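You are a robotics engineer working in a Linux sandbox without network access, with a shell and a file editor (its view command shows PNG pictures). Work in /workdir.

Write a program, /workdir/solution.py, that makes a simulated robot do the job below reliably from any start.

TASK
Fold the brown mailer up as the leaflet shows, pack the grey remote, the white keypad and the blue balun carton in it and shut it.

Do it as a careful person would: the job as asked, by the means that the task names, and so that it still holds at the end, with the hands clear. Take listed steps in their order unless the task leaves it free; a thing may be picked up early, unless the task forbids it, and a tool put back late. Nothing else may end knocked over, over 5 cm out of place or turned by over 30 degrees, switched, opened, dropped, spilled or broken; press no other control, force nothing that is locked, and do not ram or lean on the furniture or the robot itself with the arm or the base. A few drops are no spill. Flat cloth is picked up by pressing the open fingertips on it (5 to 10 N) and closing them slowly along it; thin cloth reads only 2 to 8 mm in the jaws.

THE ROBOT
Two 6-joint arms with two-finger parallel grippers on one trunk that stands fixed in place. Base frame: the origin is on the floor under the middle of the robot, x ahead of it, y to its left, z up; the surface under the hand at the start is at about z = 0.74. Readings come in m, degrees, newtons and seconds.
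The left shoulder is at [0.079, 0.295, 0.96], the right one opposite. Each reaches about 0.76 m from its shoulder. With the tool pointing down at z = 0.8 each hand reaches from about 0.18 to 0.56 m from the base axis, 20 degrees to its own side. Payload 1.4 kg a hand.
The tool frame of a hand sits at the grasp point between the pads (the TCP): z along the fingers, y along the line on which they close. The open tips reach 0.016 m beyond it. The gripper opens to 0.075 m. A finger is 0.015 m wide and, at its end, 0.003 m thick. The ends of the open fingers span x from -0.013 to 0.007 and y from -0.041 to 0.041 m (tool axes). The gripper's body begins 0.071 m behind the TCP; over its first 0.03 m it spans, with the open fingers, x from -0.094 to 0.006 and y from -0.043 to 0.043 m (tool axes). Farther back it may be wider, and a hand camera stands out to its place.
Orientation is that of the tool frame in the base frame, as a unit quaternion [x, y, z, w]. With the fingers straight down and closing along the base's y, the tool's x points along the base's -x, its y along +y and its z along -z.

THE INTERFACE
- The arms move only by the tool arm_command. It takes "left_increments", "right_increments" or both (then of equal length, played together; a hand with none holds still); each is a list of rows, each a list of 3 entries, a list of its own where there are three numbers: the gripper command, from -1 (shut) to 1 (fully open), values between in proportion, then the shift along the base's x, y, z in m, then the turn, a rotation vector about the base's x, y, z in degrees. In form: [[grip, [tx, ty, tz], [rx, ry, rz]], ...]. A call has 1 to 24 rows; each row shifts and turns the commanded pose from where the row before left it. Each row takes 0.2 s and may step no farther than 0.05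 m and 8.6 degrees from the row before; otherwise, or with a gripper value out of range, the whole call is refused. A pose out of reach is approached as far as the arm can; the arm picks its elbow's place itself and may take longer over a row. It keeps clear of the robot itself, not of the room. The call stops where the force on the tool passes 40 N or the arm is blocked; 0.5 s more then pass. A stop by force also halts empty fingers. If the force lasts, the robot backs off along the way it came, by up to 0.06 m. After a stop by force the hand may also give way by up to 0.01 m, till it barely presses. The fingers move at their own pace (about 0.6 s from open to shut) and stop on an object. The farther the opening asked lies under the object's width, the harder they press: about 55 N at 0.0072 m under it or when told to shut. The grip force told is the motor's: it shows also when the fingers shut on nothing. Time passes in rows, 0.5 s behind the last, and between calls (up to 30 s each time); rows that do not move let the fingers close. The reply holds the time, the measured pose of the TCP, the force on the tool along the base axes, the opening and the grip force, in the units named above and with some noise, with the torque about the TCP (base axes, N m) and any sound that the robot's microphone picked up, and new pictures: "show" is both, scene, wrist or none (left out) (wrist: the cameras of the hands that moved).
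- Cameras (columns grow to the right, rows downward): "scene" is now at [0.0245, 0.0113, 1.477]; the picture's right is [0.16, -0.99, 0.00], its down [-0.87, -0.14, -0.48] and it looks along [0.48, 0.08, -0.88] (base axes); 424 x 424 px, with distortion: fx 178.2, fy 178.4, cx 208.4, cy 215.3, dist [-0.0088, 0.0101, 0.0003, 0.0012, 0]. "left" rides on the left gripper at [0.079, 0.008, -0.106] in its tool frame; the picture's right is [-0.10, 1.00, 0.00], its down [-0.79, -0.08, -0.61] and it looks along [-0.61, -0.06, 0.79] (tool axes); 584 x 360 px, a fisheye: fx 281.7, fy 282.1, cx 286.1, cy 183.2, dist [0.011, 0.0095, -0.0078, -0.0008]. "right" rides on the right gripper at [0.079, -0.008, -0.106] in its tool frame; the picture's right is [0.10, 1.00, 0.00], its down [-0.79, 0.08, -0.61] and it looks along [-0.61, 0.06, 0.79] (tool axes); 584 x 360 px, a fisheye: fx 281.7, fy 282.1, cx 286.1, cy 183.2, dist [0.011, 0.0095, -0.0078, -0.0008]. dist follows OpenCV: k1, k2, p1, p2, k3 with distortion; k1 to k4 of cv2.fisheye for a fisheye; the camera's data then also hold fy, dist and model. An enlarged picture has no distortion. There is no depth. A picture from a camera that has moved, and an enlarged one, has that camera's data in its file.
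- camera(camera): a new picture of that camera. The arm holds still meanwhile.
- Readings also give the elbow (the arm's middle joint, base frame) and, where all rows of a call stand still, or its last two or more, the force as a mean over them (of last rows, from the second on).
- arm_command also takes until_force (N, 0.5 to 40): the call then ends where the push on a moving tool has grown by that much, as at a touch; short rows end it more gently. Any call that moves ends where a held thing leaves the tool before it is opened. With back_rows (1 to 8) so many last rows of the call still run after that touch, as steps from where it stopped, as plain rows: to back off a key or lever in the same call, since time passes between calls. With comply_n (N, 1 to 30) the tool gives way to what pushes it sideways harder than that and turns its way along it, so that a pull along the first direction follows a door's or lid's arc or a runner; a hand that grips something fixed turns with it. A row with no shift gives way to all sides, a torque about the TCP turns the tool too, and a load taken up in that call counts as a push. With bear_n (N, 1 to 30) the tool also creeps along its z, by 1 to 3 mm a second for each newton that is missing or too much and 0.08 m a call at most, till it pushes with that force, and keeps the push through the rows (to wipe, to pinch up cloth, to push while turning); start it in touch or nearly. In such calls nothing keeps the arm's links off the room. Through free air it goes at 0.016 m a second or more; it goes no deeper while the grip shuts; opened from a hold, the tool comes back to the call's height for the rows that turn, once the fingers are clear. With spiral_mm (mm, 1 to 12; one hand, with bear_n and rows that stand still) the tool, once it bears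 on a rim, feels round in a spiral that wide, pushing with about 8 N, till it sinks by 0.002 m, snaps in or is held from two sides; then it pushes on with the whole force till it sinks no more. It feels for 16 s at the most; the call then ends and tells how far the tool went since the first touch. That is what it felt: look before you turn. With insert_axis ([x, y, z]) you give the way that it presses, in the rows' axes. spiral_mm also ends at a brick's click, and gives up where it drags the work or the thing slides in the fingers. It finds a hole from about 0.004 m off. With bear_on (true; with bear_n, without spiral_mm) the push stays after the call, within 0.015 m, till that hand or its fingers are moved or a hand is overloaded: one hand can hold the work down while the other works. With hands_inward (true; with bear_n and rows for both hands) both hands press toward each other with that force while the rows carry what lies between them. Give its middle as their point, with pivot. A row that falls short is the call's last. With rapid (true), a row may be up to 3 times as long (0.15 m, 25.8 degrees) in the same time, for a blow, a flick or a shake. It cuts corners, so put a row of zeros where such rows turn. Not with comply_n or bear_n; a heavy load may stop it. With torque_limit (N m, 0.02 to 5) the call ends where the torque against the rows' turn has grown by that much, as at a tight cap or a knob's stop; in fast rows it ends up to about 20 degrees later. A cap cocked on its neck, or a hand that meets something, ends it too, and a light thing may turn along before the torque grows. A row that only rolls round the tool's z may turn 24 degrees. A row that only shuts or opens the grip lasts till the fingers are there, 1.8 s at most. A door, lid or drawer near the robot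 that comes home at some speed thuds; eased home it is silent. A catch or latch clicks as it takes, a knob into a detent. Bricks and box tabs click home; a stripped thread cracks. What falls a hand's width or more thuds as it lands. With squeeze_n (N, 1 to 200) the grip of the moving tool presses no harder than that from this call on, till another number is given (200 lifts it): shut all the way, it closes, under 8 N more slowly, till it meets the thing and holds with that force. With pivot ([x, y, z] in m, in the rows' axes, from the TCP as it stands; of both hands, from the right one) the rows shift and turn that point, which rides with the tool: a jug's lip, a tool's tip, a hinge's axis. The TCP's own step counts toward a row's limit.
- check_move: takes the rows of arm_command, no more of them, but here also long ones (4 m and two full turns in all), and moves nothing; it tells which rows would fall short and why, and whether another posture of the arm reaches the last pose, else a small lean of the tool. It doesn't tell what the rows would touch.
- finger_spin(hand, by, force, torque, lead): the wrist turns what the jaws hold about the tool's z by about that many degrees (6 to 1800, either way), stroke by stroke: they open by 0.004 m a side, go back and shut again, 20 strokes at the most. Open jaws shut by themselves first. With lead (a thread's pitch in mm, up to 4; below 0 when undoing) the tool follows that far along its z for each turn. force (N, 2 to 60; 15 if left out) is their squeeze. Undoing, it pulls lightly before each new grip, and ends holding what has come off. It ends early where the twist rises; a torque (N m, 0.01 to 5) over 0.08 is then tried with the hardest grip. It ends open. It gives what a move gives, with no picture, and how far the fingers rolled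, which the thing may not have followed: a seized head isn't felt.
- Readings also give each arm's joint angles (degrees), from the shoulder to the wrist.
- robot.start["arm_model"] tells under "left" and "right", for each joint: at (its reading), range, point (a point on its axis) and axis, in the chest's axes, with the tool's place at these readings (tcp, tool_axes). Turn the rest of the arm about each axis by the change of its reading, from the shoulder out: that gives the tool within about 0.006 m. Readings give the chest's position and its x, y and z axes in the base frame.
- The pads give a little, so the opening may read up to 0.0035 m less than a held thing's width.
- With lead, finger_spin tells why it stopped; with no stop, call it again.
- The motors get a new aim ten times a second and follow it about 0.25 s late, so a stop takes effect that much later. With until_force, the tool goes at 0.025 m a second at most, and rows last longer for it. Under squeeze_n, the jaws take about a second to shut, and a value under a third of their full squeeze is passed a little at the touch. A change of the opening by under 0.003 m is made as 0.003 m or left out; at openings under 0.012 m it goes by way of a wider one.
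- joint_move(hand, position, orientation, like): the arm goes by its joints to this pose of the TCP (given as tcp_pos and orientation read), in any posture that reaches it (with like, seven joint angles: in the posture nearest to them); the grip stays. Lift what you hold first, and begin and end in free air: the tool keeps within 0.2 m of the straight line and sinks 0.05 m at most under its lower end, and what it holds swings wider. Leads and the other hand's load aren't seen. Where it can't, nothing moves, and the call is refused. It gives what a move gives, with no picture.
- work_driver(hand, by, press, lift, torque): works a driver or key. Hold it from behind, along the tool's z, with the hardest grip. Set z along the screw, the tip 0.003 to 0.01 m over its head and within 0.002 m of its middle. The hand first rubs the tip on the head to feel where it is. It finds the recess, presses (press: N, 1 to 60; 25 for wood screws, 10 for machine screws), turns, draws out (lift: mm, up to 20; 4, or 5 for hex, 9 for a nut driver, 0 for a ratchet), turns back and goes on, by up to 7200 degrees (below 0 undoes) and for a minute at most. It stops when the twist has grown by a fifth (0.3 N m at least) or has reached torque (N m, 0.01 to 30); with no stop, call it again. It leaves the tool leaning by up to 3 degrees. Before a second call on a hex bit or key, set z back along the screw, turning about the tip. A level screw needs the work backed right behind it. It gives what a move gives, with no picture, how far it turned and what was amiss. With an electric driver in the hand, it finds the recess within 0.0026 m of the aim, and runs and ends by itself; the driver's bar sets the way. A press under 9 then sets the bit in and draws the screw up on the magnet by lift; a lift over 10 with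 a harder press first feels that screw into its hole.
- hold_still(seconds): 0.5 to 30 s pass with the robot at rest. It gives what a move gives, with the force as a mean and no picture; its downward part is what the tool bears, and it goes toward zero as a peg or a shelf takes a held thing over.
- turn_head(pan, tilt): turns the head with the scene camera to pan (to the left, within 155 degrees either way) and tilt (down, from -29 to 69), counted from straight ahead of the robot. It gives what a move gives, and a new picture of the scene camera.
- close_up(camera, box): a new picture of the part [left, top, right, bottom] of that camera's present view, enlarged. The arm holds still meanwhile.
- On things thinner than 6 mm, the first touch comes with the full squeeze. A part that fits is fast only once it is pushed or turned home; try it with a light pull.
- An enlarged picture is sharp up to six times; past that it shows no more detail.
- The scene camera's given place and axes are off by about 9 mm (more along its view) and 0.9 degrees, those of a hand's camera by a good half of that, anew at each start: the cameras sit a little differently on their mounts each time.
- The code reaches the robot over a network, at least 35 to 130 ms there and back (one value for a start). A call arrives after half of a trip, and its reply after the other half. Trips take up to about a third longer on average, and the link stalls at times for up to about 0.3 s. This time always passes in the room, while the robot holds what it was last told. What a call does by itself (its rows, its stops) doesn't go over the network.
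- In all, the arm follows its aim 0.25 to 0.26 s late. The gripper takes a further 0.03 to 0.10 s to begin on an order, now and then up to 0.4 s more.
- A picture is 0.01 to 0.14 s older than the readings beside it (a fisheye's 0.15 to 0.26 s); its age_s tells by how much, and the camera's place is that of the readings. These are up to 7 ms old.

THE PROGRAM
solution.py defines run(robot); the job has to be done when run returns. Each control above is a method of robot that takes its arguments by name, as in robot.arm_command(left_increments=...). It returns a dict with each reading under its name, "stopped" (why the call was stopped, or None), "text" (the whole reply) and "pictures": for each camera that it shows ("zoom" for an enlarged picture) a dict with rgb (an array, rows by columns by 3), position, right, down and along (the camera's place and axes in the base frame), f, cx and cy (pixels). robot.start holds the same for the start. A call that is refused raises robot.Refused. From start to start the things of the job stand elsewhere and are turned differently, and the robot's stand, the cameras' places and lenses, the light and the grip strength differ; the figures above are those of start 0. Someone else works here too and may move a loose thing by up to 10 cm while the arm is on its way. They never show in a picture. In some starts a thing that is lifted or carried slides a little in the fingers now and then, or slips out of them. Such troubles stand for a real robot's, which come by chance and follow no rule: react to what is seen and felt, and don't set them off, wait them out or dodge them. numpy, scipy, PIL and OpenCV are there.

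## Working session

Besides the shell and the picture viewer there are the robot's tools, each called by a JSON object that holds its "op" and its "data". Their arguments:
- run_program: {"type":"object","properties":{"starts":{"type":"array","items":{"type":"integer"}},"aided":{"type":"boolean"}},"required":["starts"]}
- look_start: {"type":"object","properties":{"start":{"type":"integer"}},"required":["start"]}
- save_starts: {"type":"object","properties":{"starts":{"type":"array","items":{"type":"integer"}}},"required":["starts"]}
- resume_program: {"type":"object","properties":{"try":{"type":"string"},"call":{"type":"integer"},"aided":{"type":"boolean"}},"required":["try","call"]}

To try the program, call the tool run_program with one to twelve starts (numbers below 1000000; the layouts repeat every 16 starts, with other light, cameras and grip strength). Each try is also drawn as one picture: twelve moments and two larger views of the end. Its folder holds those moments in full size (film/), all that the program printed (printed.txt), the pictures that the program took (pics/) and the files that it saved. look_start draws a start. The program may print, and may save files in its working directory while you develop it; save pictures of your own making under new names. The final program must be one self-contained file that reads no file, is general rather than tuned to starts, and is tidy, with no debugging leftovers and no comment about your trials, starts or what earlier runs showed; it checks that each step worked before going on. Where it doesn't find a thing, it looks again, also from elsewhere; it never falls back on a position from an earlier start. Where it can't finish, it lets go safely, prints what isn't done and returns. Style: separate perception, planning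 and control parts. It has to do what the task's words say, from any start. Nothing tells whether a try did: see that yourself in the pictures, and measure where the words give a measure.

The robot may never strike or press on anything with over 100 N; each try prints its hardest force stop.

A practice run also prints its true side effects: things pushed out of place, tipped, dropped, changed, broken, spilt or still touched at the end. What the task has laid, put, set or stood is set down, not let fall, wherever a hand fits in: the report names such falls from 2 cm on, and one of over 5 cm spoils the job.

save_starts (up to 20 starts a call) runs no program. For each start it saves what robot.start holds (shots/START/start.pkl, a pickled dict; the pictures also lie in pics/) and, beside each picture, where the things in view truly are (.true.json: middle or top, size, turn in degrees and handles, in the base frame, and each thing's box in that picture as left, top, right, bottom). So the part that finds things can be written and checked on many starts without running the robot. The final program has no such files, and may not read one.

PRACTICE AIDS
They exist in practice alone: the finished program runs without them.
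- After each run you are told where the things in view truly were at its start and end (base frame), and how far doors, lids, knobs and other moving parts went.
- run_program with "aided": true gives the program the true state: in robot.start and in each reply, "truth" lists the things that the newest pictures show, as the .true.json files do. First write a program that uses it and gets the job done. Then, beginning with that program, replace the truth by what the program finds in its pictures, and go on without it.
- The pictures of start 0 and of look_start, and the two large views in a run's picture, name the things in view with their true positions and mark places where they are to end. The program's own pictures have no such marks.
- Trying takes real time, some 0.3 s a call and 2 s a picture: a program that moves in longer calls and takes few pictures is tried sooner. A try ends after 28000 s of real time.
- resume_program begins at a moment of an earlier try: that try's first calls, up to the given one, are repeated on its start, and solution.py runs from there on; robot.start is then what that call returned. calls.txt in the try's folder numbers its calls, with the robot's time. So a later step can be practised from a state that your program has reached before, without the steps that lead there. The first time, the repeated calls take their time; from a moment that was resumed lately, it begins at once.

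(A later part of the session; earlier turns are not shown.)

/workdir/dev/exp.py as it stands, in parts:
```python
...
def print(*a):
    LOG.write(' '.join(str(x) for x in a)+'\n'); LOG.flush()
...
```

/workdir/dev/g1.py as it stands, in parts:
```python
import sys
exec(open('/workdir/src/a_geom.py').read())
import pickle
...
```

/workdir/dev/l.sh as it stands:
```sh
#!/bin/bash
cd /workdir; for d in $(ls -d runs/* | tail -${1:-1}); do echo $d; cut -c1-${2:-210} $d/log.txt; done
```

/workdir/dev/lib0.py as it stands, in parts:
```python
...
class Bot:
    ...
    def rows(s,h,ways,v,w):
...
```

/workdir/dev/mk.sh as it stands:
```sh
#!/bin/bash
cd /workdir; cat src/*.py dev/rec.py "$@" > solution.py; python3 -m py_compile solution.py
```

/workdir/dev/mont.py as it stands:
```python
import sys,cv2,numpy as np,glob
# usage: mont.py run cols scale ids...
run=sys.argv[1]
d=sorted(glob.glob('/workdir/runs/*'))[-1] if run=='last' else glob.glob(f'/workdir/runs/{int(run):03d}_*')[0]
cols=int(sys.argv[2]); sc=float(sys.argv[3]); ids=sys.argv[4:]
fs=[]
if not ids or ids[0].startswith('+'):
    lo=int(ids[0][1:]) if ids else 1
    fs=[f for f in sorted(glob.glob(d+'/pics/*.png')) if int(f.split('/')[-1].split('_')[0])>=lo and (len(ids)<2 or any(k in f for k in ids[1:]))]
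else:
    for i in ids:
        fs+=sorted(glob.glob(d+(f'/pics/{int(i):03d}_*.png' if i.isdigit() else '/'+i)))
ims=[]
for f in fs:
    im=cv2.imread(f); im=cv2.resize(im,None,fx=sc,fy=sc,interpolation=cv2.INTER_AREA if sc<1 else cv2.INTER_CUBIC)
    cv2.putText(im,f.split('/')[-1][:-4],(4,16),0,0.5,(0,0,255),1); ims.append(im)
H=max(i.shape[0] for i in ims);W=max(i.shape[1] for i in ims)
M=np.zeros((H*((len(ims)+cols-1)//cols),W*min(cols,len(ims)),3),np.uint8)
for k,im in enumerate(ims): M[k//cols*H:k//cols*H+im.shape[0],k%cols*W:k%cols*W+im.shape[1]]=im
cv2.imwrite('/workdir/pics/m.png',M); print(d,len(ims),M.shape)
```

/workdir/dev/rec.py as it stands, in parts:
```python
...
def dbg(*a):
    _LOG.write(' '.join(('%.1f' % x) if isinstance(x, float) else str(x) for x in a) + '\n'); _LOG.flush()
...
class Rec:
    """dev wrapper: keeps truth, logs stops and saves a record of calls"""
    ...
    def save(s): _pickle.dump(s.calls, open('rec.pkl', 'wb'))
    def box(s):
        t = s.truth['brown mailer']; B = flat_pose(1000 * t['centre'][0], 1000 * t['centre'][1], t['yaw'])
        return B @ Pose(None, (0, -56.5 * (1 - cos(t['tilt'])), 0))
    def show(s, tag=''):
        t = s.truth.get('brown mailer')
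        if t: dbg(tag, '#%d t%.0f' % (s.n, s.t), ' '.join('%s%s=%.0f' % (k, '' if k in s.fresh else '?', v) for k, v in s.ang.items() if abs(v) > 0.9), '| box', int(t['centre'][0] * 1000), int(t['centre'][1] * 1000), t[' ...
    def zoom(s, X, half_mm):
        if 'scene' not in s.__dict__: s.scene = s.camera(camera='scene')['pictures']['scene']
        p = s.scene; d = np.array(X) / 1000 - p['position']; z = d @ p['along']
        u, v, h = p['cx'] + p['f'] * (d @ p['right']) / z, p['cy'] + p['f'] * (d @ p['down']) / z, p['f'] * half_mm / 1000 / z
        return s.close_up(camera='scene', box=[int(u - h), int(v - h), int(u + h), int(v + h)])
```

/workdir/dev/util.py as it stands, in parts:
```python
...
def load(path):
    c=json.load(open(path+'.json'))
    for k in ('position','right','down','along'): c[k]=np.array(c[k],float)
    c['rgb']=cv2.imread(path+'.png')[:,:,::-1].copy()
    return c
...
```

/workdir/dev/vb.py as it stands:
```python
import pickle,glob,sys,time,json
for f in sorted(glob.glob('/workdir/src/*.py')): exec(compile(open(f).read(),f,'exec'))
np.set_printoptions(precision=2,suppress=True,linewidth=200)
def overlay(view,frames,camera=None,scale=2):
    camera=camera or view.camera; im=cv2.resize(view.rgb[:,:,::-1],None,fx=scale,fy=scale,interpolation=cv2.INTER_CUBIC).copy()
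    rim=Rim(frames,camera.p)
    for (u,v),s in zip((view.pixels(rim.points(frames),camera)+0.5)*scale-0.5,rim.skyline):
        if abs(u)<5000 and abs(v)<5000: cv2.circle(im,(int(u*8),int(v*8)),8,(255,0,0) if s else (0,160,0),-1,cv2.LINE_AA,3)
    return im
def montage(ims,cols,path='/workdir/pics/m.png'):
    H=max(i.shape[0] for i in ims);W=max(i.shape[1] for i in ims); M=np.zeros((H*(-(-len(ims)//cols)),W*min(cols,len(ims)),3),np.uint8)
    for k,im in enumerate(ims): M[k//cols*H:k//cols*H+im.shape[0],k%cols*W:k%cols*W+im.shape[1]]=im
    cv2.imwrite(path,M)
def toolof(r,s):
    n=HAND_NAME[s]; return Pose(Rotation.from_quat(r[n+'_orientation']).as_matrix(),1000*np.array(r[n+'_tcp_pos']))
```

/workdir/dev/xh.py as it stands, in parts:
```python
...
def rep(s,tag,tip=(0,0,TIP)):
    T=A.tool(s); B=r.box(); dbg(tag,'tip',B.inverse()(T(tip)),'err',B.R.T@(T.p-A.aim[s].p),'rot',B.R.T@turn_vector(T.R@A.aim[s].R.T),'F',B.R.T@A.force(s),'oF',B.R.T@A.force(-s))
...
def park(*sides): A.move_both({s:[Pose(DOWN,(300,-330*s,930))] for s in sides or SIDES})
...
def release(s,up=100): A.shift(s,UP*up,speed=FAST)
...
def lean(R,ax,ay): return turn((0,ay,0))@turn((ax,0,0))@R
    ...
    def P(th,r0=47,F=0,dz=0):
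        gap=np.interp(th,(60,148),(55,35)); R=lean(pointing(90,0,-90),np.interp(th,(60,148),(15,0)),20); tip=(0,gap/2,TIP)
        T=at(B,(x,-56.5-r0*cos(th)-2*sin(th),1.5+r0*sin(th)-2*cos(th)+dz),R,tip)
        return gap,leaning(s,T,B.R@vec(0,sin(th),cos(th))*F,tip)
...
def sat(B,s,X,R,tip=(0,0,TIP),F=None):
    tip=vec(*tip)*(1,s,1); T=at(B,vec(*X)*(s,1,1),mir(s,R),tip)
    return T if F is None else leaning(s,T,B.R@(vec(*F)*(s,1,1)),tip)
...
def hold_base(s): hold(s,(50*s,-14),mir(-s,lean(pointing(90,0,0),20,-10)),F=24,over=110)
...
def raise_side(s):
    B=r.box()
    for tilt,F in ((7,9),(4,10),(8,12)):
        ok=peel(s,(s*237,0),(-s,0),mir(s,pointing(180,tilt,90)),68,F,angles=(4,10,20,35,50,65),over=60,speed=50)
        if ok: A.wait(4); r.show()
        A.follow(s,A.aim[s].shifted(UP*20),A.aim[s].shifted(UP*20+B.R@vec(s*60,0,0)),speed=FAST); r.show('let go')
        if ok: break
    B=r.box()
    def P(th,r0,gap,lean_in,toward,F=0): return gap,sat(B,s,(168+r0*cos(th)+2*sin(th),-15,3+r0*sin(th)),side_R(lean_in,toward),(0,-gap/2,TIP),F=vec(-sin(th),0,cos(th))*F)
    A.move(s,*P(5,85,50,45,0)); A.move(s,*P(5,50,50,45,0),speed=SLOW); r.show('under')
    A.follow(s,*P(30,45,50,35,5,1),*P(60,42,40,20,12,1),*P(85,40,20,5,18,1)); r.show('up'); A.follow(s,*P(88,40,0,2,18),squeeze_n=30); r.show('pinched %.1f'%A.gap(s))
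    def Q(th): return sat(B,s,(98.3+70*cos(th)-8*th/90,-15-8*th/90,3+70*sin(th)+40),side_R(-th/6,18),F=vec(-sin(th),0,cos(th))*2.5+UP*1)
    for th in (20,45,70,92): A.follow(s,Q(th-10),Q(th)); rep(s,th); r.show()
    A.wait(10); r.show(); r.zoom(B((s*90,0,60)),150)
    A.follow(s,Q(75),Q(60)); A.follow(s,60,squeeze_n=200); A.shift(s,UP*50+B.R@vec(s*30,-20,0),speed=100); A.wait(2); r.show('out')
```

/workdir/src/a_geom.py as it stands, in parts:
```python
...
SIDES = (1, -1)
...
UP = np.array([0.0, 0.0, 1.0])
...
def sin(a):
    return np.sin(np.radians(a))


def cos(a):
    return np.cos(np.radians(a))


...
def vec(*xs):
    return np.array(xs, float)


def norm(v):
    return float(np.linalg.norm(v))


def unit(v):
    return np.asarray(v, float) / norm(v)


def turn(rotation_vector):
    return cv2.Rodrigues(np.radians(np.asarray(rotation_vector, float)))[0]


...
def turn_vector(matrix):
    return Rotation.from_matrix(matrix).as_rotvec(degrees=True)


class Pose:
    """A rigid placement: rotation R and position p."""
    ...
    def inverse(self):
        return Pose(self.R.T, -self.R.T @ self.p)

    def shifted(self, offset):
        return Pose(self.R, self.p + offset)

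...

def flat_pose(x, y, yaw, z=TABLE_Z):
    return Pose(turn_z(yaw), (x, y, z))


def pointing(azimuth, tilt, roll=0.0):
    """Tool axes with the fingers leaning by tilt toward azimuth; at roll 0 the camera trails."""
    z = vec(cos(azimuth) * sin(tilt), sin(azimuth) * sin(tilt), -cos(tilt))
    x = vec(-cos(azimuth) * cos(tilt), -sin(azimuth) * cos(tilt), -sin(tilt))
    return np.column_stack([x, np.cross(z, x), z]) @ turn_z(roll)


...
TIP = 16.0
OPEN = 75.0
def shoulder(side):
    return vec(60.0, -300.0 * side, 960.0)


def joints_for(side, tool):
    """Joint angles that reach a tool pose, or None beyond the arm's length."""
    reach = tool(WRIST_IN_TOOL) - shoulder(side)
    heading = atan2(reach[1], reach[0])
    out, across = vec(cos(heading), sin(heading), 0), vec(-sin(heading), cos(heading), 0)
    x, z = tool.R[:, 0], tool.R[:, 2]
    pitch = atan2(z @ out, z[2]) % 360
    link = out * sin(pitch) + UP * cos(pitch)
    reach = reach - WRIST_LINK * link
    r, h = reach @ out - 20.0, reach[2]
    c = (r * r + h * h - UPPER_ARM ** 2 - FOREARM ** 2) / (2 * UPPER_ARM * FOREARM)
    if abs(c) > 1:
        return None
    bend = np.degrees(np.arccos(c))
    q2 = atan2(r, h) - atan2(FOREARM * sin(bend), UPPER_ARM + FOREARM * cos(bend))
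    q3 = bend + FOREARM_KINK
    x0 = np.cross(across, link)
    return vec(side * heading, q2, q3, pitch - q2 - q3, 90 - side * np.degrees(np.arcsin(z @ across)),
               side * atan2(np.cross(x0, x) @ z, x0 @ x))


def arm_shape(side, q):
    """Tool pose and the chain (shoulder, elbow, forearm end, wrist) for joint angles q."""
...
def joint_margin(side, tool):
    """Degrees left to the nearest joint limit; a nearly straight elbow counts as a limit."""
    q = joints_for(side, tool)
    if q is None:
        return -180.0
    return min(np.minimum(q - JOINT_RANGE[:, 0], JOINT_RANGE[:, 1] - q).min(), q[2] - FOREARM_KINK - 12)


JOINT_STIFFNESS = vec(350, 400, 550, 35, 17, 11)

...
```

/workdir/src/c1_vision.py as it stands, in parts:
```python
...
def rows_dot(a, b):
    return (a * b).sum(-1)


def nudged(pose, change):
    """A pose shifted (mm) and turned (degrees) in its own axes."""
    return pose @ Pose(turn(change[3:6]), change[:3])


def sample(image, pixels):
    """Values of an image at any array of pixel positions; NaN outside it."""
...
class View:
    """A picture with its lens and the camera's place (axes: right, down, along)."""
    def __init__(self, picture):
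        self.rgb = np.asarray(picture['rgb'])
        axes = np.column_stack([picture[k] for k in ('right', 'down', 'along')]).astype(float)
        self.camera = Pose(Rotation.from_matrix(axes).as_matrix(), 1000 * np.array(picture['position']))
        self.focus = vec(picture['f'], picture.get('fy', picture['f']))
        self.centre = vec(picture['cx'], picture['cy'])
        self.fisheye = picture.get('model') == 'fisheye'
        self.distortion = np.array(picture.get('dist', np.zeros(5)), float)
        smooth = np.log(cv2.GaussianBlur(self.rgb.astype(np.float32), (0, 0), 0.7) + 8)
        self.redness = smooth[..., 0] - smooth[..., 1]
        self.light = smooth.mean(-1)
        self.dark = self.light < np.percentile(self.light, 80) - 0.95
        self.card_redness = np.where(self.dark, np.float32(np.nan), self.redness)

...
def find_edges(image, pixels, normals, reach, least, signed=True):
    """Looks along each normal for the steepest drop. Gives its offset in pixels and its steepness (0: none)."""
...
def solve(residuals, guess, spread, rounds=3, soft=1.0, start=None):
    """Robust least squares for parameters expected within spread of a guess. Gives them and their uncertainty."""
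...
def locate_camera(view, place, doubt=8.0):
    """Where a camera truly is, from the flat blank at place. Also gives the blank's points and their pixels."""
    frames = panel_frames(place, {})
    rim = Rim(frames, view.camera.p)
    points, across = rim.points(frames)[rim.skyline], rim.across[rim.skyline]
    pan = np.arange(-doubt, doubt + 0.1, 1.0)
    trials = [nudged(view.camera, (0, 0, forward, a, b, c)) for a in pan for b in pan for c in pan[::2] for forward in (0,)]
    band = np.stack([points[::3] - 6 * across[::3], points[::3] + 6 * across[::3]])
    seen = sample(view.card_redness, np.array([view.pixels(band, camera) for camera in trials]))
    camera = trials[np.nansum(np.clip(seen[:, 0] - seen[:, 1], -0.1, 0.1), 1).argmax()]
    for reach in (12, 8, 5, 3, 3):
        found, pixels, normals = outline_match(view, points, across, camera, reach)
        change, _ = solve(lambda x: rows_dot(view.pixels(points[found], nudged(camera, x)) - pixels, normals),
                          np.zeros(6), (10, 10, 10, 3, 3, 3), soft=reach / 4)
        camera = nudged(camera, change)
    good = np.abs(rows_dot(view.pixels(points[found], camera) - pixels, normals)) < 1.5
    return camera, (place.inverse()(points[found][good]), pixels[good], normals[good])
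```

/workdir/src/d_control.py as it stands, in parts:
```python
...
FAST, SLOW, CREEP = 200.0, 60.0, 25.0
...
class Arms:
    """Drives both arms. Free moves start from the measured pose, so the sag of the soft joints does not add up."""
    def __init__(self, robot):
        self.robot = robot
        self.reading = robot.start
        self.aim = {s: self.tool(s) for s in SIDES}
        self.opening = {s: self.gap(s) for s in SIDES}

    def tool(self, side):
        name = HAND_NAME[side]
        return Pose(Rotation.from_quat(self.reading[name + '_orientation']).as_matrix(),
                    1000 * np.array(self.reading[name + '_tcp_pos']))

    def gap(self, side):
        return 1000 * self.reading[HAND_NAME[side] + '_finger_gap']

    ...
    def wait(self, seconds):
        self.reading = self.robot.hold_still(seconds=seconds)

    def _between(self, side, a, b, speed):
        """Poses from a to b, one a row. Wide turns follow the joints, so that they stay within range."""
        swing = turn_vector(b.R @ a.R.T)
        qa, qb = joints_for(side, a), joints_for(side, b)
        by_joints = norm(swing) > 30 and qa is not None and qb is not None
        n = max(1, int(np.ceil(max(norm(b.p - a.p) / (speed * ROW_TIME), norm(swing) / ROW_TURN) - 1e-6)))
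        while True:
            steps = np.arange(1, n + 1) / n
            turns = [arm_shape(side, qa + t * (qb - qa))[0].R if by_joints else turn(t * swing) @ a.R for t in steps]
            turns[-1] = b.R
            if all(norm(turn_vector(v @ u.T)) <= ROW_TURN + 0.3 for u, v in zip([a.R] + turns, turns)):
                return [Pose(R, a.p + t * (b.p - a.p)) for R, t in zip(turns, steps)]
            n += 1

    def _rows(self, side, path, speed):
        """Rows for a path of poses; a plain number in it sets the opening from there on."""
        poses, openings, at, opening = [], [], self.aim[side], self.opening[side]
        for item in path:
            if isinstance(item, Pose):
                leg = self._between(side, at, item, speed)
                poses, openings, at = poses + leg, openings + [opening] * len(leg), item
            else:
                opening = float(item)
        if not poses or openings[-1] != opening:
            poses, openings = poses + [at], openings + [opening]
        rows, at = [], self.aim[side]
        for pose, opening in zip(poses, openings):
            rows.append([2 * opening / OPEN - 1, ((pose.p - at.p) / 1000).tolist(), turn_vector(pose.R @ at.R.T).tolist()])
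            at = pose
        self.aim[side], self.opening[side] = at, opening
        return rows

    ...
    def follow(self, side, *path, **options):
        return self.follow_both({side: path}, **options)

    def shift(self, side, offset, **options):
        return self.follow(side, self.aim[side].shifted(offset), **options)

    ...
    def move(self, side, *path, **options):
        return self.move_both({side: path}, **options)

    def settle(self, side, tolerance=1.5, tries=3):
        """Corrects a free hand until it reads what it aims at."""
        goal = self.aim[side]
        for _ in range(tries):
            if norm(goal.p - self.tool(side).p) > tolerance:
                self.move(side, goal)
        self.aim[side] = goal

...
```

```bash
cd /workdir; python3 - <<'E'
s=open('src/a_geom.py').read()
s=s.replace('''def flat_pose(''','''def nudged(pose, change):
    """A pose shifted and turned in its own axes."""
    return pose @ Pose(turn(change[3:6]), change[:3])


def flat_pose(''')
s=s.replace('"""Joint angles that reach a tool pose, or None beyond the arm\'s length."""','"""Joint angles that reach a tool pose, or point at it where the arm is too short."""')
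s=s.replace('''    if abs(c) > 1:
        return None
    bend = np.degrees(np.arccos(c))''','''    bend = np.degrees(np.arccos(np.clip(c, -1, 1)))''')
s=s.replace('''    if q is None:
        return -180.0
''','')
s=s[:s.index('JOINT_STIFFNESS =')]+'''JOINT_GIVE = np.degrees(1 / vec(350, 400, 550, 35, 17, 11))
HAND_SAG = vec(0, -0.05, -0.03, -0.5, -0.85, -0.2)
HAND_MIDDLE = vec(-25, 0, -120)


def joint_torques(side, q, point, force):
    """Torques (N m) with which the joints press a point of the tool with a force (N)."""
    tool, chain = arm_shape(side, q)
    across = vec(-sin(side * q[0]), cos(side * q[0]), 0)
    axes = [side * UP, across, across, across, side * np.cross(across, unit(chain[3] - chain[2])), side * tool.R[:, 2]]
    origins = np.array([shoulder(side), *chain, chain[3]])
    return np.cross(axes, tool(point) - origins) @ np.asarray(force, float) / 1000


def bent(side, tool, change):
    """A tool pose after its joints have turned by change(joint angles)."""
    q = joints_for(side, tool)
    before, after = arm_shape(side, q)[0], arm_shape(side, q + change(q))[0]
    return Pose(after.R @ before.R.T @ tool.R, tool.p + after.p - before.p)


def leaning(side, tool, force, point=(0, 0, TIP)):
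    """The pose to command so that a point of the tool, blocked where it is, presses with this force (N)."""
    return bent(side, tool, lambda q: JOINT_GIVE * joint_torques(side, q, point, force))


class ArmErrors:
    """How an arm differs from its readings: offsets of its joints, sag of its wrist and the set of its shoulder."""

    def __init__(self, side, offsets=np.zeros(6), stand=Pose()):
        self.side, self.offsets, self.stand = side, offsets, stand

    def _joints(self, q):
        return self.offsets + HAND_SAG * joint_torques(self.side, q, HAND_MIDDLE, 9.81 * UP)

    def true(self, read):
        return self.stand @ bent(self.side, read, self._joints)

    def read(self, true):
        return bent(self.side, self.stand.inverse() @ true, lambda q: -self._joints(q - self._joints(q)))


HAND_BALLS = np.array([(0, 0, 0, 19), (-80, -35, -80, 17), (-80, 35, -80, 17), (-10, -35, -80, 25), (-10, 35, -80, 25),
                       (82, 0, -120, 30), (-44, 0, -166, 42)], float)


def arm_balls(side, tool):
    """Balls (middle and radius) that cover a hand and its forearm."""
    chain = arm_shape(side, joints_for(side, tool))[1]
    forearm = [(*(chain[2] + t * (chain[1] - chain[2])), 42) for t in (0, 0.25, 0.5, 0.75, 1)]
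    return np.vstack([np.column_stack([tool(HAND_BALLS[:, :3]), HAND_BALLS[:, 3]]), forearm])


def body_clearance(side, tool):
    """Room between a hand and the robot's own plate and shoulders."""
    x, y, z, radius = arm_balls(side, tool)[:-3].T
    plate = np.stack([x - 170, z - 868], -1)
    plate = np.linalg.norm(np.maximum(plate, 0), axis=-1) + np.minimum(plate.max(-1), 0)
    shoulders = np.linalg.norm([x - 15, np.abs(y) - 300, np.maximum(z - 950, 0)], axis=0) - 111
    return (np.minimum(plate, shoulders) - radius).min()
'''
open('src/a_geom.py','w').write(s)
s=open('src/c1_vision.py').read()
s=s.replace('''def nudged(pose, change):
    """A pose shifted (mm) and turned (degrees) in its own axes."""
    return pose @ Pose(turn(change[3:6]), change[:3])


''','').replace("nudged(view.camera, (0, 0, forward, a, b, c)) for a in pan for b in pan for c in pan[::2] for forward in (0,)]","nudged(view.camera, (0, 0, 0, a, b, c)) for a in pan for b in pan for c in pan[::2]]")
s=s.replace("        self.dark =","        self.grey = cv2.GaussianBlur(self.rgb.astype(np.float32).mean(-1), (0, 0), 0.7)\n        self.dark =")
open('src/c1_vision.py','w').write(s)
s=open('src/d_control.py').read()
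s=s.replace('''        self.reading = robot.start
''','''        self.reading = robot.start
        self.errors = {s: ArmErrors(s) for s in SIDES}
''').replace('''    def tool(self, side):
        name''','''    def read_tool(self, side):
        name''').replace('''    def gap(self''','''    def tool(self, side):
        return self.errors[side].true(self.read_tool(side))

    def gap(self''').replace(" and qa is not None and qb is not None","")
s=s.replace('''        rows, at = [], self.aim[side]
        for pose, opening in zip(poses, openings):
            rows.append([2 * opening / OPEN - 1, ((pose.p - at.p) / 1000).tolist(), turn_vector(pose.R @ at.R.T).tolist()])
            at = pose
        self.aim[side], self.opening[side] = at, opening
        return rows''','''        read = [self.errors[side].read(pose) for pose in [self.aim[side]] + poses]
        self.aim[side], self.opening[side] = poses[-1], opening
        return [[2 * opening / OPEN - 1, ((b.p - a.p) / 1000).tolist(), turn_vector(b.R @ a.R.T).tolist()]
                for a, b, opening in zip(read, read[1:], openings)]''').replace("ROW_TURN + 0.3","ROW_TURN + 0.2")
open('src/d_control.py','w').write(s)
E
cat > src/c2_calibration.py <<'E'


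# ---------------------------------------------------------------------------
# Perception: calibration of the hands and cameras on the flat blank
# ---------------------------------------------------------------------------

def finger_outline():
    """Points on the open fingers' outline as their camera sees it, and directions that lead off the fingers."""
    outer = zip((11, 6, 0, -8, -16, -24, -32, -40, -48), (3.6, 4.4, 5.5, 6.9, 9.2, 12.6, 15.9, 19.2, 22.5))
    inner = zip((12, 6, 0, -8, -16, -24, -32), (-6.2, -11.7, -16.9, -22.2, -27.4, -32.6, -37.9))
    one = [((6, OPEN / 2 + y, z), (0, 0.3, -1), (0, 1, 0)) for z, y in outer]
    one += [((x, OPEN / 2, z), (-0.87, 0, -1), (0, -1, 0)) for z, x in inner]
    one += [((6, OPEN / 2 + 1.2, 14.5), (0, 1, 0), (0, 0, 1))]
    return np.concatenate([np.array(one), np.array(one) * (1, -1, 1)]).transpose(1, 0, 2)


def locate_mount(views, nominal):
    """Where a hand camera truly sits in its tool frame, from the fingers in its pictures."""
    view, darkness = views[0], -np.mean([v.grey for v in views], 0)
    points, tangents, outward = finger_outline()
    change = np.zeros(6)
    for reach in (20, 12, 6, 3, 3):
        camera = nudged(nominal, change)
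        pixels, along = view.normals(points, tangents, camera)
        normals = along[:, ::-1] * (1, -1)
        normals *= np.sign(rows_dot(normals, view.pixels(points + outward, camera) - pixels))[:, None]
        offsets, strength = find_edges(darkness, pixels, normals, reach, 5)
        edges = pixels + offsets[:, None] * normals
        change, _ = solve(lambda x: (strength > 0) * rows_dot(view.pixels(points, nudged(nominal, x)) - edges, normals) / 0.4,
                          np.zeros(6), (3.2, 3.2, 6, 0.35, 0.35, 0.35), soft=reach, start=change)
    return nudged(nominal, change)


def fit_arms(sightings, mounts, place):
    """Fits both arms' errors and the blank's place to sightings (side, read tool, view, matched blank edges)."""
    def unpack(x):
        chest, arms = Pose(None, (0, 0, 960)), {}
        for side, own in zip(SIDES, x[9:].reshape(2, 12)):
            joint = Pose(None, shoulder(side))
            stand = nudged(chest, x[3:9]) @ chest.inverse() @ nudged(joint, own[6:]) @ joint.inverse()
            arms[side] = ArmErrors(side, own[:6], stand)
        return arms, place @ flat_pose(*x[:3], z=0)

    def residuals(x):
        arms, blank = unpack(x)
        return np.concatenate([
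            rows_dot(view.pixels(blank(points), arms[side].true(tool) @ mounts[side]) - pixels, normals) / 3
            for side, tool, view, (points, pixels, normals) in sightings])

    arm = (1, 1, 1, 2.5, 2.5, 2.5, 3, 3, 2, 0.35, 0.35, 0.35)
    spread = np.r_[30, 30, 3, 4, 4, 4, 0.6, 0.6, 0.6, arm, arm]
    x = np.zeros(len(spread))
    for soft in (30, 2):
        x, _ = solve(residuals, np.zeros(len(spread)), spread, soft=soft, start=x)
    return (*unpack(x), 3 * np.median(np.abs(residuals(x))))
E
cat > dev/v8.py <<'E'
exec(open('/workdir/dev/vb.py').read())
rng=np.random.default_rng(0)
for s in SIDES:
    q=vec(20,20,90,40,70,30); P=vec(3,20,16); F=vec(1,2,3); b=arm_shape(s,q)[0]
    print(joint_torques(s,q,P,F)/(np.array([arm_shape(s,q+0.001*e)[0](P)-b(P) for e in np.eye(6)])@F/1000/np.radians(0.001)))
D=pickle.load(open('/workdir/runs/051_start8/cal.pkl','rb')); B=flat_pose(404,-56,-81); t=time.time()
S=[(d['side'],toolof(d['r'],d['side']),View(d['pic'])) for d in D[1:]]
L=[locate_camera(v,B) for s,T,v in S]
for sub in (slice(1,None,4),slice(0,None,1)):
    t=time.time(); sg=[(s,T,v,l[1]) for (s,T,v),l in zip(S,L)][sub]
    mounts={s:locate_mount([x[2] for x in sg if x[0]==s],[x[1].inverse()@x[2].camera for x in sg if x[0]==s][0]) for s in SIDES}
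    arms,blank,err=fit_arms(sg,mounts,B); print(len(sg),blank.p,blank.yaw,err,time.time()-t,{s:(arms[s].offsets,mounts[s].p) for s in SIDES})
    e=np.array([(B.inverse()@l[0]@mounts[s].inverse())((0,0,16))-(blank.inverse()@arms[s].true(T))((0,0,16)) for (s,T,v),l in zip(S,L)]); print(np.sqrt((e**2).mean(0)),np.abs(e).max(0))
    print((arms[1].read(arms[1].true(S[0][1])).inverse()@S[0][1]).p)
G=B@blank.inverse(); cam,_=locate_camera(View(D[0]['pic']),B); f=lambda P:'Pose(turn(%s),%s)'%(np.round(turn_vector(P.R),4).tolist(),np.round(P.p,3).tolist())
txt='CAL8=({%s},{%s},%s)\n'%(','.join('%d:ArmErrors(%d,np.array(%s),%s)'%(s,s,np.round(arms[s].offsets,3).tolist(),f(G@arms[s].stand)) for s in SIDES),','.join('%d:%s'%(s,f(mounts[s])) for s in SIDES),f(View(D[0]['pic']).camera.inverse()@cam))
open('/workdir/dev/cal8.py','w').write(txt); print(txt)
E
python3 dev/v8.py
```

```text
[1. 1. 1. 1. 1. 1.]
[1. 1. 1. 1. 1. 1.]
11 [412.59 -46.52 740.  ] -79.60174310190024 0.3595499951770338 0.3449563980102539 {1: (array([ 1.5 ,  1.03, -0.75, -3.65, -0.35, -2.27]), array([  83.52,   -2.75, -115.97])), -1: (array([-0.84,  1.28, -0.45,  1.03,  1.61, -0.74]), array([  81.39,    7.43, -113.24]))}
[1.63 0.89 0.84] [3.77 2.72 2.34]
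[ 0.  0. -0.]
44 [412.6  -46.15 740.  ] -79.8259793793236 0.42521133391195465 1.3148114681243896 {1: (array([ 1.44,  0.92, -0.67, -3.68, -0.19, -2.24]), array([  83.5 ,   -2.89, -115.94])), -1: (array([-1.  ,  1.2 , -0.4 ,  0.98,  1.71, -1.07]), array([  81.37,    7.5 , -113.35]))}
[1.2  0.69 0.93] [2.74 1.68 2.07]
[ 0.  0. -0.]
CAL8=({1:ArmErrors(1,np.array([1.435, 0.918, -0.67, -3.678, -0.187, -2.243]),Pose(turn([0.0911, -1.058, -1.1105]),[6.811, 0.718, -1.459])),-1:ArmErrors(-1,np.array([-1.003, 1.203, -0.395, 0.976, 1.706, -1.074]),Pose(turn([-0.0694, -1.2747, -1.1734]),[16.434, -4.305, -1.92]))},{1:Pose(turn([-30.5705, -27.4637, 80.5622]),[83.496, -2.89, -115.94]),-1:Pose(turn([-28.1935, -32.0867, 91.7032]),[81.374, 7.501, -113.348])},Pose(turn([0.7556, 0.1667, 0.1017]),[6.548, 4.562, -4.432]))
```

```bash
cd /workdir; cat >> dev/xh.py <<'E'
def run(robot):
    global r,A
    r=Rec(robot); A=Arms(r); A.errors=CAL8[0]; A.aim={s:A.tool(s) for s in SIDES}
    try: body()
    finally: r.save()
def item_pose(n): t=r.truth[n]; return flat_pose(1000*t['centre'][0],1000*t['centre'][1],t['yaw'])
def move_item(s,n,to):
    I=item_pose(n); R=max((I.R@pointing(a,0,0) for a in (90,-90)),key=lambda R:joint_margin(s,Pose(R,I((0,0,20)))))
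    A.move(s,75,Pose(R,I((0,0,90)))); A.move(s,Pose(R,I((0,0,45)))); A.move(s,Pose(R,I((0,0,21))),speed=SLOW); A.follow(s,0,squeeze_n=25); dbg('grip',A.gap(s))
    A.move(s,Pose(R,I((0,0,50))),Pose(R,(*to,790))); A.move(s,Pose(R,(*to,762)),speed=SLOW); A.follow(s,75,squeeze_n=200); A.shift(s,UP*90,speed=FAST)
E
cat > dev/x5.py <<'E'
def body():
    r.show('start'); move_item(-1,'grey remote',(470,380)); park(-1)
    hold_base(1); raise_side(-1); r.zoom(r.box()((-90,0,60)),150)
E
dev/mk.sh dev/cal8.py dev/xh.py dev/x5.py
```

```text
(no output)
```

{"op": "resume_program", "data": {"try": "046_start8", "call": 170, "aided": true}}

```text
start 8: the program ran to its end; ended at 395 s after 38 calls; force stops 0; side effects: spares remote on the floor; spares box is still touched; spares remote was dropped, not set down; grey remote was let fall 72 cm into its place; picture: runs/052_start8/film.png
truly, at the start (base frame, m): brown mailer middle [0.404, -0.056, 0.741], turned -81.0 degrees; grey remote middle [0.433, 0.285, 0.748], turned -63.0 degrees; brown mailer inside top [0.408, -0.055, 0.743], turned -81.0 degrees; white keypad middle [0.31, -0.368, 0.748], turned 151.0 degrees; blue balun carton middle [0.486, -0.356, 0.748], turned 136.0 degrees; brown mailer left front ear middle [0.298, 0.049, 0.741], turned to -0.0 degrees (shut 90.0, open 0.0); brown mailer right front ear middle [0.334, -0.188, 0.741], turned to -0.0 degrees (shut 90.0, open 0.0); brown mailer left outer wall middle [0.384, 0.075, 0.741], turned to -0.0 degrees (shut 90.0, open 0.0); brown mailer left wall top middle [0.378, 0.111, 0.741], turned to 0.0 degrees (shut 90.0, open 0.0); brown mailer front wall middle [0.315, -0.069, 0.741], turned to 0.0 degrees (shut 90.0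, open 0.0); brown mailer right wall top middle [0.429, -0.223, 0.741], turned to 0.0 degrees (shut 90.0, open 0.0); brown mailer right inner wall middle [0.435, -0.259, 0.741], turned to 0.0 degrees (shut 90.0, open 0.0); brown mailer left inner wall middle [0.372, 0.147, 0.741], turned to 0.0 degrees (shut 90.0, open 0.0); brown mailer right outer wall middle [0.424, -0.186, 0.741], turned to -0.0 degrees (shut 90.0, open 0.0); brown mailer left back ear middle [0.473, 0.076, 0.741], turned to 0.0 degrees (shut 90.0, open 0.0); brown mailer right back ear middle [0.509, -0.161, 0.741], turned to 0.0 degrees (shut 90.0, open 0.0)
truly, at the end (base frame, m): brown mailer middle [0.404, 0.006, 0.741], turned -82.0 degrees; grey remote middle [0.463, 0.458, 0.008], turned 153.0 degrees; brown mailer inside top [0.408, 0.007, 0.743], turned -82.0 degrees; white keypad middle [0.31, -0.368, 0.748], turned 151.0 degrees; blue balun carton middle [0.486, -0.356, 0.748], turned 136.0 degrees; brown mailer front wall middle [0.336, -0.003, 0.773], turned to 69.6 degrees (shut 90.0, open 0.0); brown mailer right front ear middle [0.354, -0.121, 0.772], turned to 3.6 degrees (shut 90.0, open 0.0); brown mailer right outer wall middle [0.421, -0.125, 0.742], turned to 0.6 degrees (shut 90.0, open 0.0); brown mailer back wall middle [0.476, 0.016, 0.771], turned to 60.7 degrees (shut 90.0, open 0.0); brown mailer right back ear middle [0.484, -0.103, 0.774], turned to 20.2 degrees (shut 90.0, open 0.0); brown mailer right wall top middle [0.426, -0.161, 0.742], turned to 0.1 degrees (shut 90.0, open 0.0); brown mailer left front ear middle [0.348, 0.095, 0.78], turned to 88.3 degrees (shut 90.0, open 0.0); brown mailer left lid wing middle [0.489, 0.125, 0.856], turned to 36.9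 degrees (shut 90.0, open 0.0); brown mailer right inner wall middle [0.431, -0.197, 0.743], turned to 0.4 degrees (shut 90.0, open 0.0); brown mailer left back ear middle [0.441, 0.11, 0.782], turned to 83.4 degrees (shut 90.0, open 0.0); brown mailer lid middle [0.517, 0.021, 0.849], turned to 2.9 degrees (shut 90.0, open 0.0)
truly, parts that move: brown mailer left front ear turns from 90 (shut) to 0 (open) degrees: -0 at the start, -0 to 88.4 on the way, 88.3 at the end; brown mailer right front ear turns from 90 (shut) to 0 (open) degrees: -0 at the start, -0 to 3.6 on the way, 3.6 at the end; brown mailer left outer wall turns from 90 (shut) to 0 (open) degrees: -0 at the start, -0 to 0.6 on the way, 0.5 at the end; brown mailer left wall top turns from 90 (shut) to 0 (open) degrees: 0 at the start, 0 to 0.2 on the way, 0.2 at the end; brown mailer front wall turns from 90 (shut) to 0 (open) degrees: 0 at the start, 0 to 69.6 on the way, 69.6 at the end; brown mailer right wall top turns from 90 (shut) to 0 (open) degrees: 0 at the start, 0 to 0.1 on the way, 0.1 at the end; brown mailer right inner wall turns from 90 (shut) to 0 (open) degrees: 0 at the start, 0 to 0.4 on the way, 0.4 at the end; brown mailer left inner wall turns from 90 (shut) to 0 (open) degrees: 0 at the start, -0.3 to 0.1 on the way, -0.3 at the end
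```

```bash
cd /workdir; dev/l.sh; python3 dev/mont.py last 3 1 +171 zoom
```

```text
runs/052_start8
start #1 t330 wingL=6 fearR=4 fearL=88 bearL=84 | box 400 9 -81.0 
grip 41.6
  NOTE 8 heard : thud, thud
lean tip [ 50.3 -12.9   0.7] err [-11.4  14.   11.9] rot [ 2.9  3.1 -0.2] F [ 0.7  0.3 19.5] oF [-1.1  1.1 -1.1]
hold tip [ 50.2 -12.9   0.5] err [-11.5  14.   11.7] rot [ 2.9  3.1 -0.2] F [ 1.5 -4.1 20.5] oF [-0.5 -0.3 -0.6]
 #15 t351 wingL?=6 fearR=4 fearL=88 bearL=84 lid=5 back=72 front=70 bearR=20 | box 400 9 -81.0 
peel F 9 [-244.9    4.7   -0.2] [-233.8    3.6   -0.8] [-190.4    4.6   54.6] sink 7.4
 #20 t360 wingL?=6 fearR=4 fearL=88 bearL=83 lid?=5 back=56 front=70 bearR=20 | box 404 6 -82.0 
 #21 t365 wingL?=6 fearR=4 fearL=88 bearL=83 lid?=5 back=56 front=70 bearR=20 | box 404 6 -82.0 
let go #22 t366 wingL?=6 fearR=4 fearL=88 bearL=83 lid?=5 back=61 front=70 bearR=20 | box 404 6 -82.0 
under #24 t369 wingL?=6 fearR=4 fearL=88 bearL=83 lid?=5 back=61 front=70 bearR=20 | box 404 6 -82.0 
up #25 t371 wingL?=6 fearR=4 fearL=88 bearL=83 lid?=5 back=61 front=70 bearR=20 | box 404 6 -82.0 
pinched 0.0 #26 t372 wingL?=6 fearR=4 fearL=88 bearL=83 lid?=5 back=61 front=70 bearR=20 | box 404 6 -82.0 
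20 tip [-153.8   -9.9   68.2] err [ 5.3  5.  -0.2] rot [ 0.7 -2.  -3. ] F [-0.1  1.3 -4. ] oF [ 1.4 -1.7 20.1]
 #27 t374 wingL?=6 fearR=4 fearL=88 bearL=83 lid?=5 back=61 front=70 bearR=20 | box 404 6 -82.0 
45 tip [-132.7  -10.9   95. ] err [5.9 6.7 1.4] rot [ 0.8 -2.4 -3.3] F [-3.3 -4.7 -1.1] oF [ 1.4 -1.9 20. ]
 #28 t375 wingL=37 fearR=4 fearL=88 bearL=83 lid?=5 back=61 front=70 bearR=20 | box 404 6 -82.0 
70 tip [-102.9  -15.2  110.4] err [6.9 5.2 1.3] rot [ 0.4 -2.4 -3.3] F [-4.5 -4.1 -0.5] oF [ 1.2 -1.3 20.4]
 #29 t376 wingL=37 fearR=4 fearL=88 bearL=83 lid?=5 back=61 front=70 bearR=20 | box 404 6 -82.0 
92 tip [-75.6 -18.3 113.7] err [5.4 4.7 1.1] rot [ 0.2 -2.5 -3.2] F [-5.9 -3.2  0.2] oF [ 1.8 -1.4 19.8]
 #30 t378 wingL=37 fearR=4 fearL=88 bearL=83 lid?=5 back=61 front=70 bearR=20 | box 404 6 -82.0 
 #31 t388 wingL=37 fearR=4 fearL=88 bearL=83 lid?=5 back=61 front=70 bearR=20 | box 404 6 -82.0 
out #37 t395 wingL=37 fearR=4 fearL=88 bearL=83 lid=3 back=61 front=70 bearR=20 | box 404 6 -82.0 
/workdir/runs/052_start8 3 (424, 1272, 3)
```

```bash
cd /workdir; cat >> dev/xh.py <<'E'
def wall_grip(B,s,W=88,lift=0,roll=0,out=0,x=8,h=30):
    R=lean(pointing(180,30,0),90-W,0); X=vec(x,-56.5-h*cos(W),1.5+h*sin(W))-out*R[:,2]
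    return sat(B.shifted(UP*lift)@Pose(turn((0,s*roll,0))),s,X,R,(0,0,0))
def pinch_wall(s):
    B=r.box(); W=r.ang.get('front',80)
    A.move(s,44,wall_grip(B,s,W,out=130),wall_grip(B,s,W,out=70)); A.move(s,wall_grip(B,s,W),speed=SLOW); A.settle(s,2,1); A.follow(s,0); r.show('pinched %.1f'%A.gap(s))
def unpinch(s):
    A.follow(s,40); A.shift(s,-A.aim[s].R[:,2]*90,speed=FAST); park(s)
def ear_pose(B,s,e,ph,W=84,rho=36,F=0,d=6):
    if e<0: W=88
    up=vec(0,e*cos(W),sin(W)); inn=vec(0,-e*sin(W),cos(W)); ex=vec(1,0,0); n=inn*cos(ph)-ex*sin(ph)
    X=vec(94.8,e*56.5,1.5)+(15 if e>0 else 28)*up+rho*(ex*cos(ph)+inn*sin(ph))-d*n
    R=pointing(np.interp(ph,(0,60,100,148),(190,160,132,120)),np.interp(ph,(0,148),(50,40)),90) if e>0 else lean(pointing(15,0,0),np.interp(ph,(0,90,148),(20,5,-8)),20)
    return sat(B,s,X,R,F=F*n)
def fold_ear(s,e,to=148):
    B=r.box(); P=lambda *a,**k: ear_pose(B,s,e,*a,**k)
    if e>0: A.move(s,0,P(-15,rho=85).shifted(UP*70),P(-15,rho=85)); A.move(s,P(-10,d=12))
    else: A.move(s,0,P(-10,d=12).shifted(UP*70)); A.move(s,P(-10,d=12))
    for ph in (60,120,to):
        A.follow(s,*[P(ph-k,F=2.5) for k in ((45,30,15,0) if ph<130 else (15,0))],speed=80); r.show(ph)
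    rep(s,'end'); A.wait(10); r.show()
    A.follow(s,P(120),P(95),P(75),P(60),P(60,rho=80),P(60,rho=80).shifted(UP*60),speed=100); r.show('out')
E
cat > dev/x5.py <<'E'
def body():
    r.show('start'); release(1); park(); r.camera(camera='scene'); pinch_wall(-1)
    G=flat_pose(400,-10,-90); A.move(-1,wall_grip(G,-1,80,25),speed=80); r.show('lifted'); A.move(-1,wall_grip(G,-1,88),speed=SLOW); r.show('down'); r.zoom(G((0,0,50)),250)
    fold_ear(1,1); fold_ear(1,-1); park(1); r.zoom(G((0,0,50)),200); unpinch(-1); r.camera(camera='scene'); r.show('swap'); pinch_wall(1)
    A.move(1,wall_grip(G,1,88),speed=SLOW); r.show('down')
    fold_ear(-1,1); fold_ear(-1,-1); park(-1); r.zoom(G((0,0,50)),200); r.show('ears')
E
dev/mk.sh dev/cal8.py dev/xh.py dev/x5.py
```

```text
(no output)
```

{"op": "resume_program", "data": {"try": "045_start8", "call": 109, "aided": true}}

```text
start 8: the program ran to its end; ended at 313 s after 53 calls; force stops 0; side effects: spares box front is still touched; picture: runs/053_start8/film.png
truly, at the start (base frame, m): brown mailer middle [0.404, -0.056, 0.741], turned -81.0 degrees; grey remote middle [0.433, 0.285, 0.748], turned -63.0 degrees; brown mailer inside top [0.408, -0.055, 0.743], turned -81.0 degrees; white keypad middle [0.31, -0.368, 0.748], turned 151.0 degrees; blue balun carton middle [0.486, -0.356, 0.748], turned 136.0 degrees; brown mailer left front ear middle [0.298, 0.049, 0.741], turned to -0.0 degrees (shut 90.0, open 0.0); brown mailer right front ear middle [0.334, -0.188, 0.741], turned to -0.0 degrees (shut 90.0, open 0.0); brown mailer left outer wall middle [0.384, 0.075, 0.741], turned to -0.0 degrees (shut 90.0, open 0.0); brown mailer left wall top middle [0.378, 0.111, 0.741], turned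 to 0.0 degrees (shut 90.0, open 0.0); brown mailer front wall middle [0.315, -0.069, 0.741], turned to 0.0 degrees (shut 90.0, open 0.0); brown mailer right wall top middle [0.429, -0.223, 0.741], turned to 0.0 degrees (shut 90.0, open 0.0); brown mailer right inner wall middle [0.435, -0.259, 0.741], turned to 0.0 degrees (shut 90.0, open 0.0); brown mailer left inner wall middle [0.372, 0.147, 0.741], turned to 0.0 degrees (shut 90.0, open 0.0); brown mailer right outer wall middle [0.424, -0.186, 0.741], turned to -0.0 degrees (shut 90.0, open 0.0); brown mailer left back ear middle [0.473, 0.076, 0.741], turned to 0.0 degrees (shut 90.0, open 0.0); brown mailer right back ear middle [0.509, -0.161, 0.741], turned to 0.0 degrees (shut 90.0, open 0.0)
truly, at the end (base frame, m): brown mailer middle [0.401, -0.014, 0.744], turned -91.0 degrees; grey remote middle [0.432, 0.288, 0.748], turned -66.0 degrees; brown mailer inside top [0.405, -0.014, 0.745], turned -91.0 degrees; white keypad middle [0.31, -0.368, 0.748], turned 151.0 degrees; blue balun carton middle [0.486, -0.356, 0.748], turned 136.0 degrees; brown mailer front wall middle [0.343, -0.012, 0.777], turned to 87.3 degrees (shut 90.0, open 0.0); brown mailer right front ear middle [0.367, -0.109, 0.779], turned to 87.0 degrees (shut 90.0, open 0.0); brown mailer left front ear middle [0.37, 0.084, 0.776], turned to 85.7 degrees (shut 90.0, open 0.0); brown mailer back wall middle [0.468, -0.015, 0.775], turned to 71.6 degrees (shut 90.0, open 0.0); brown mailer right outer wall middle [0.399, -0.146, 0.746], turned to 0.4 degrees (shut 90.0, open 0.0); brown mailer left back ear middle [0.446, 0.084, 0.78], turned to 82.8 degrees (shut 90.0, open 0.0); brown mailer left outer wall middle [0.403, 0.118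, 0.742], turned to 1.0 degrees (shut 90.0, open 0.0); brown mailer right back ear middle [0.459, -0.133, 0.778], turned to 17.4 degrees (shut 90.0, open 0.0); brown mailer lid middle [0.492, -0.014, 0.86], turned to 5.3 degrees (shut 90.0, open 0.0); brown mailer right wall top middle [0.398, -0.183, 0.747], turned to 0.1 degrees (shut 90.0, open 0.0); brown mailer left wall top middle [0.404, 0.155, 0.742], turned to 0.0 degrees (shut 90.0, open 0.0)
truly, parts that move: brown mailer left front ear turns from 90 (shut) to 0 (open) degrees: -0 at the start, -0.6 to 143.7 on the way, 85.7 at the end; brown mailer right front ear turns from 90 (shut) to 0 (open) degrees: -0 at the start, -0.6 to 146.3 on the way, 87 at the end; brown mailer left outer wall turns from 90 (shut) to 0 (open) degrees: -0 at the start, -0 to 1.4 on the way, 1 at the end; brown mailer left wall top turns from 90 (shut) to 0 (open) degrees: 0 at the start, 0 to 0 on the way, 0 at the end; brown mailer front wall turns from 90 (shut) to 0 (open) degrees: 0 at the start, 0 to 88.1 on the way, 87.3 at the end; brown mailer right wall top turns from 90 (shut) to 0 (open) degrees: 0 at the start, -0.8 to 0.2 on the way, 0.1 at the end; brown mailer right inner wall turns from 90 (shut) to 0 (open) degrees: 0 at the start, 0 to 0.9 on the way, 0.4 at the end; brown mailer left inner wall turns from 90 (shut) to 0 (open) degrees: 0 at the start, 0 to 0 on the way, 0 at the end
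```

```bash
cd /workdir; dev/l.sh; python3 dev/mont.py last 3 1.2 +110 zoom
```

```text
runs/053_start8
start #1 t197 front=82 back=82 lid=6 | box 460 3 -65.0 
pinched 1.9 #8 t207 front=82 back=81 lid=6 tuck?=-1 wingL?=6 | box 462 3 -65.0 
lifted #9 t209 outerR=1 front=70 back=79 lid=6 tuck?=-1 wingL?=6 | box 404 -2 -88.0 tilt 10
down #10 t210 front=85 back=78 lid=6 tuck?=-1 wingL?=6 | box 404 -9 -91.0 tilt 1
60 #15 t215 bearR=52 front=88 back=71 lid?=6 tuck?=-1 wingL?=6 | box 399 -5 -90.0 tilt 1
120 #16 t217 bearR=23 front=88 back=68 lid=6 tuck?=-1 wingL?=6 | box 401 -5 -91.0 tilt 1
148 #17 t218 bearR=23 front=88 back=68 lid=6 tuck?=-1 wingL?=6 | box 401 -5 -91.0 tilt 1
end tip [67.6 35.9 15.9] err [-3.3 -2.9 -6.4] rot [ 1.6 -0.5  2.8] F [ 2.7 -2.5 -2.5] oF [-2.3 -1.7  2.7]
 #18 t228 bearR=23 front=88 back=68 lid=6 tuck?=-1 wingL?=6 | box 401 -5 -91.0 tilt 1
out #19 t232 bearR=17 front=88 back=68 lid?=6 tuck?=-1 wingL?=6 | box 401 -6 -91.0 tilt 1
60 #22 t236 fearR=57 bearR=17 front=87 back=68 lid?=6 tuck?=-1 wingL?=6 | box 404 -5 -90.0 tilt 1
120 #23 t238 fearR=118 bearR=17 front=87 back=68 lid=6 tuck?=-1 wingL?=6 | box 403 -6 -90.0 tilt 1
148 #24 t239 fearR=143 bearR=17 front=87 back=68 lid=6 tuck?=-1 wingL?=6 | box 401 -6 -91.0 
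end tip [ 69.8 -29.7  28.4] err [ 4.   7.5 -3.1] rot [ 1.2 -2.7 -2.7] F [ 2.3 -3.2  1.8] oF [-0.8 -0.3  1. ]
 #25 t249 fearR=146 bearR=17 front=88 back=69 lid=6 tuck?=-1 wingL?=6 | box 400 -7 -91.0 
out #26 t252 fearR=87 bearR=17 front=88 back=69 lid=6 tuck?=-1 wingL?=6 | box 399 -8 -91.0 
swap #32 t260 fearR=87 bearR=17 front?=82 back?=69 lid?=6 tuck?=-1 wingL=6 | box 399 -8 -91.0 
pinched 1.9 #36 t267 fearR=87 bearR=17 front=82 back=69 lid=5 tuck?=-1 wingL?=6 | box 402 -8 -91.0 
down #37 t268 fearR=87 bearR=17 front=82 back=69 lid=5 tuck?=-1 wingL?=6 | box 410 -8 -91.0 tilt 3
60 #40 t273 fearR=87 bearR=17 front=88 back=79 lid?=5 tuck?=-1 wingL=6 bearL=53 outerL=1 | box 396 -12 -90.0 tilt 1
120 #41 t275 fearR=87 bearR?=17 front=88 back=79 lid=5 tuck?=-1 wingL=6 bearL=118 outerL=1 | box 399 -15 -91.0 tilt 1
148 #42 t276 fearR=87 bearR?=17 front=87 back=71 lid=5 tuck?=-1 wingL=6 bearL=145 outerL=1 | box 402 -16 -91.0 tilt 1
end tip [-72.7  42.8  17.7] err [ 1.4 -2.6 -4.5] rot [ 1.4  1.3 -2.9] F [-3.9 -5.3 -0.1] oF [3.2 0.4 1.7]
 #43 t286 fearR=87 bearR?=17 front=87 back=71 lid=5 tuck?=-1 wingL=6 bearL=142 outerL=1 | box 404 -17 -91.0 tilt 1
out #44 t290 fearR=87 bearR=17 front=87 back=71 lid?=5 tuck?=-1 wingL=6 bearL=83 outerL=1 | box 403 -16 -91.0 tilt 1
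60 #47 t294 fearR=87 bearR=17 front=86 back=71 lid?=5 tuck?=-1 wingL=6 fearL=60 bearL=83 outerL=1 | box 406 -16 -92.0 tilt 1
120 #48 t296 fearR=87 bearR?=17 front=87 back=71 lid=5 tuck?=-1 wingL=6 fearL=117 bearL=83 outerL=1 | box 404 -16 -92.0 tilt 1
148 #49 t297 fearR=87 bearR?=17 front=87 back=72 lid=5 tuck?=-1 wingL=6 fearL=142 bearL=83 outerL=1 | box 402 -15 -91.0 tilt 1
end tip [-69.8 -31.   30.2] err [-5.1  5.3 -1.3] rot [0.8 2.6 2.8] F [-1.2 -4.2  2.4] oF [0.5 0.  0.5]
 #50 t308 fearR=87 bearR?=17 front=87 back=72 lid=5 tuck?=-1 wingL=6 fearL=144 bearL=83 outerL=1 | box 402 -15 -91.0 tilt 1
out #51 t310 fearR=87 bearR=17 front=87 back=72 lid?=5 tuck?=-1 wingL=6 fearL=86 bearL=83 outerL=1 | box 401 -14 -91.0 tilt 1
ears #53 t313 fearR=87 bearR=17 front=87 back=72 lid=5 tuck?=-1 wingL?=6 fearL=86 bearL=83 outerL=1 | box 401 -14 -91.0 tilt 1
/workdir/runs/053_start8 4 (1018, 1527, 3)
```

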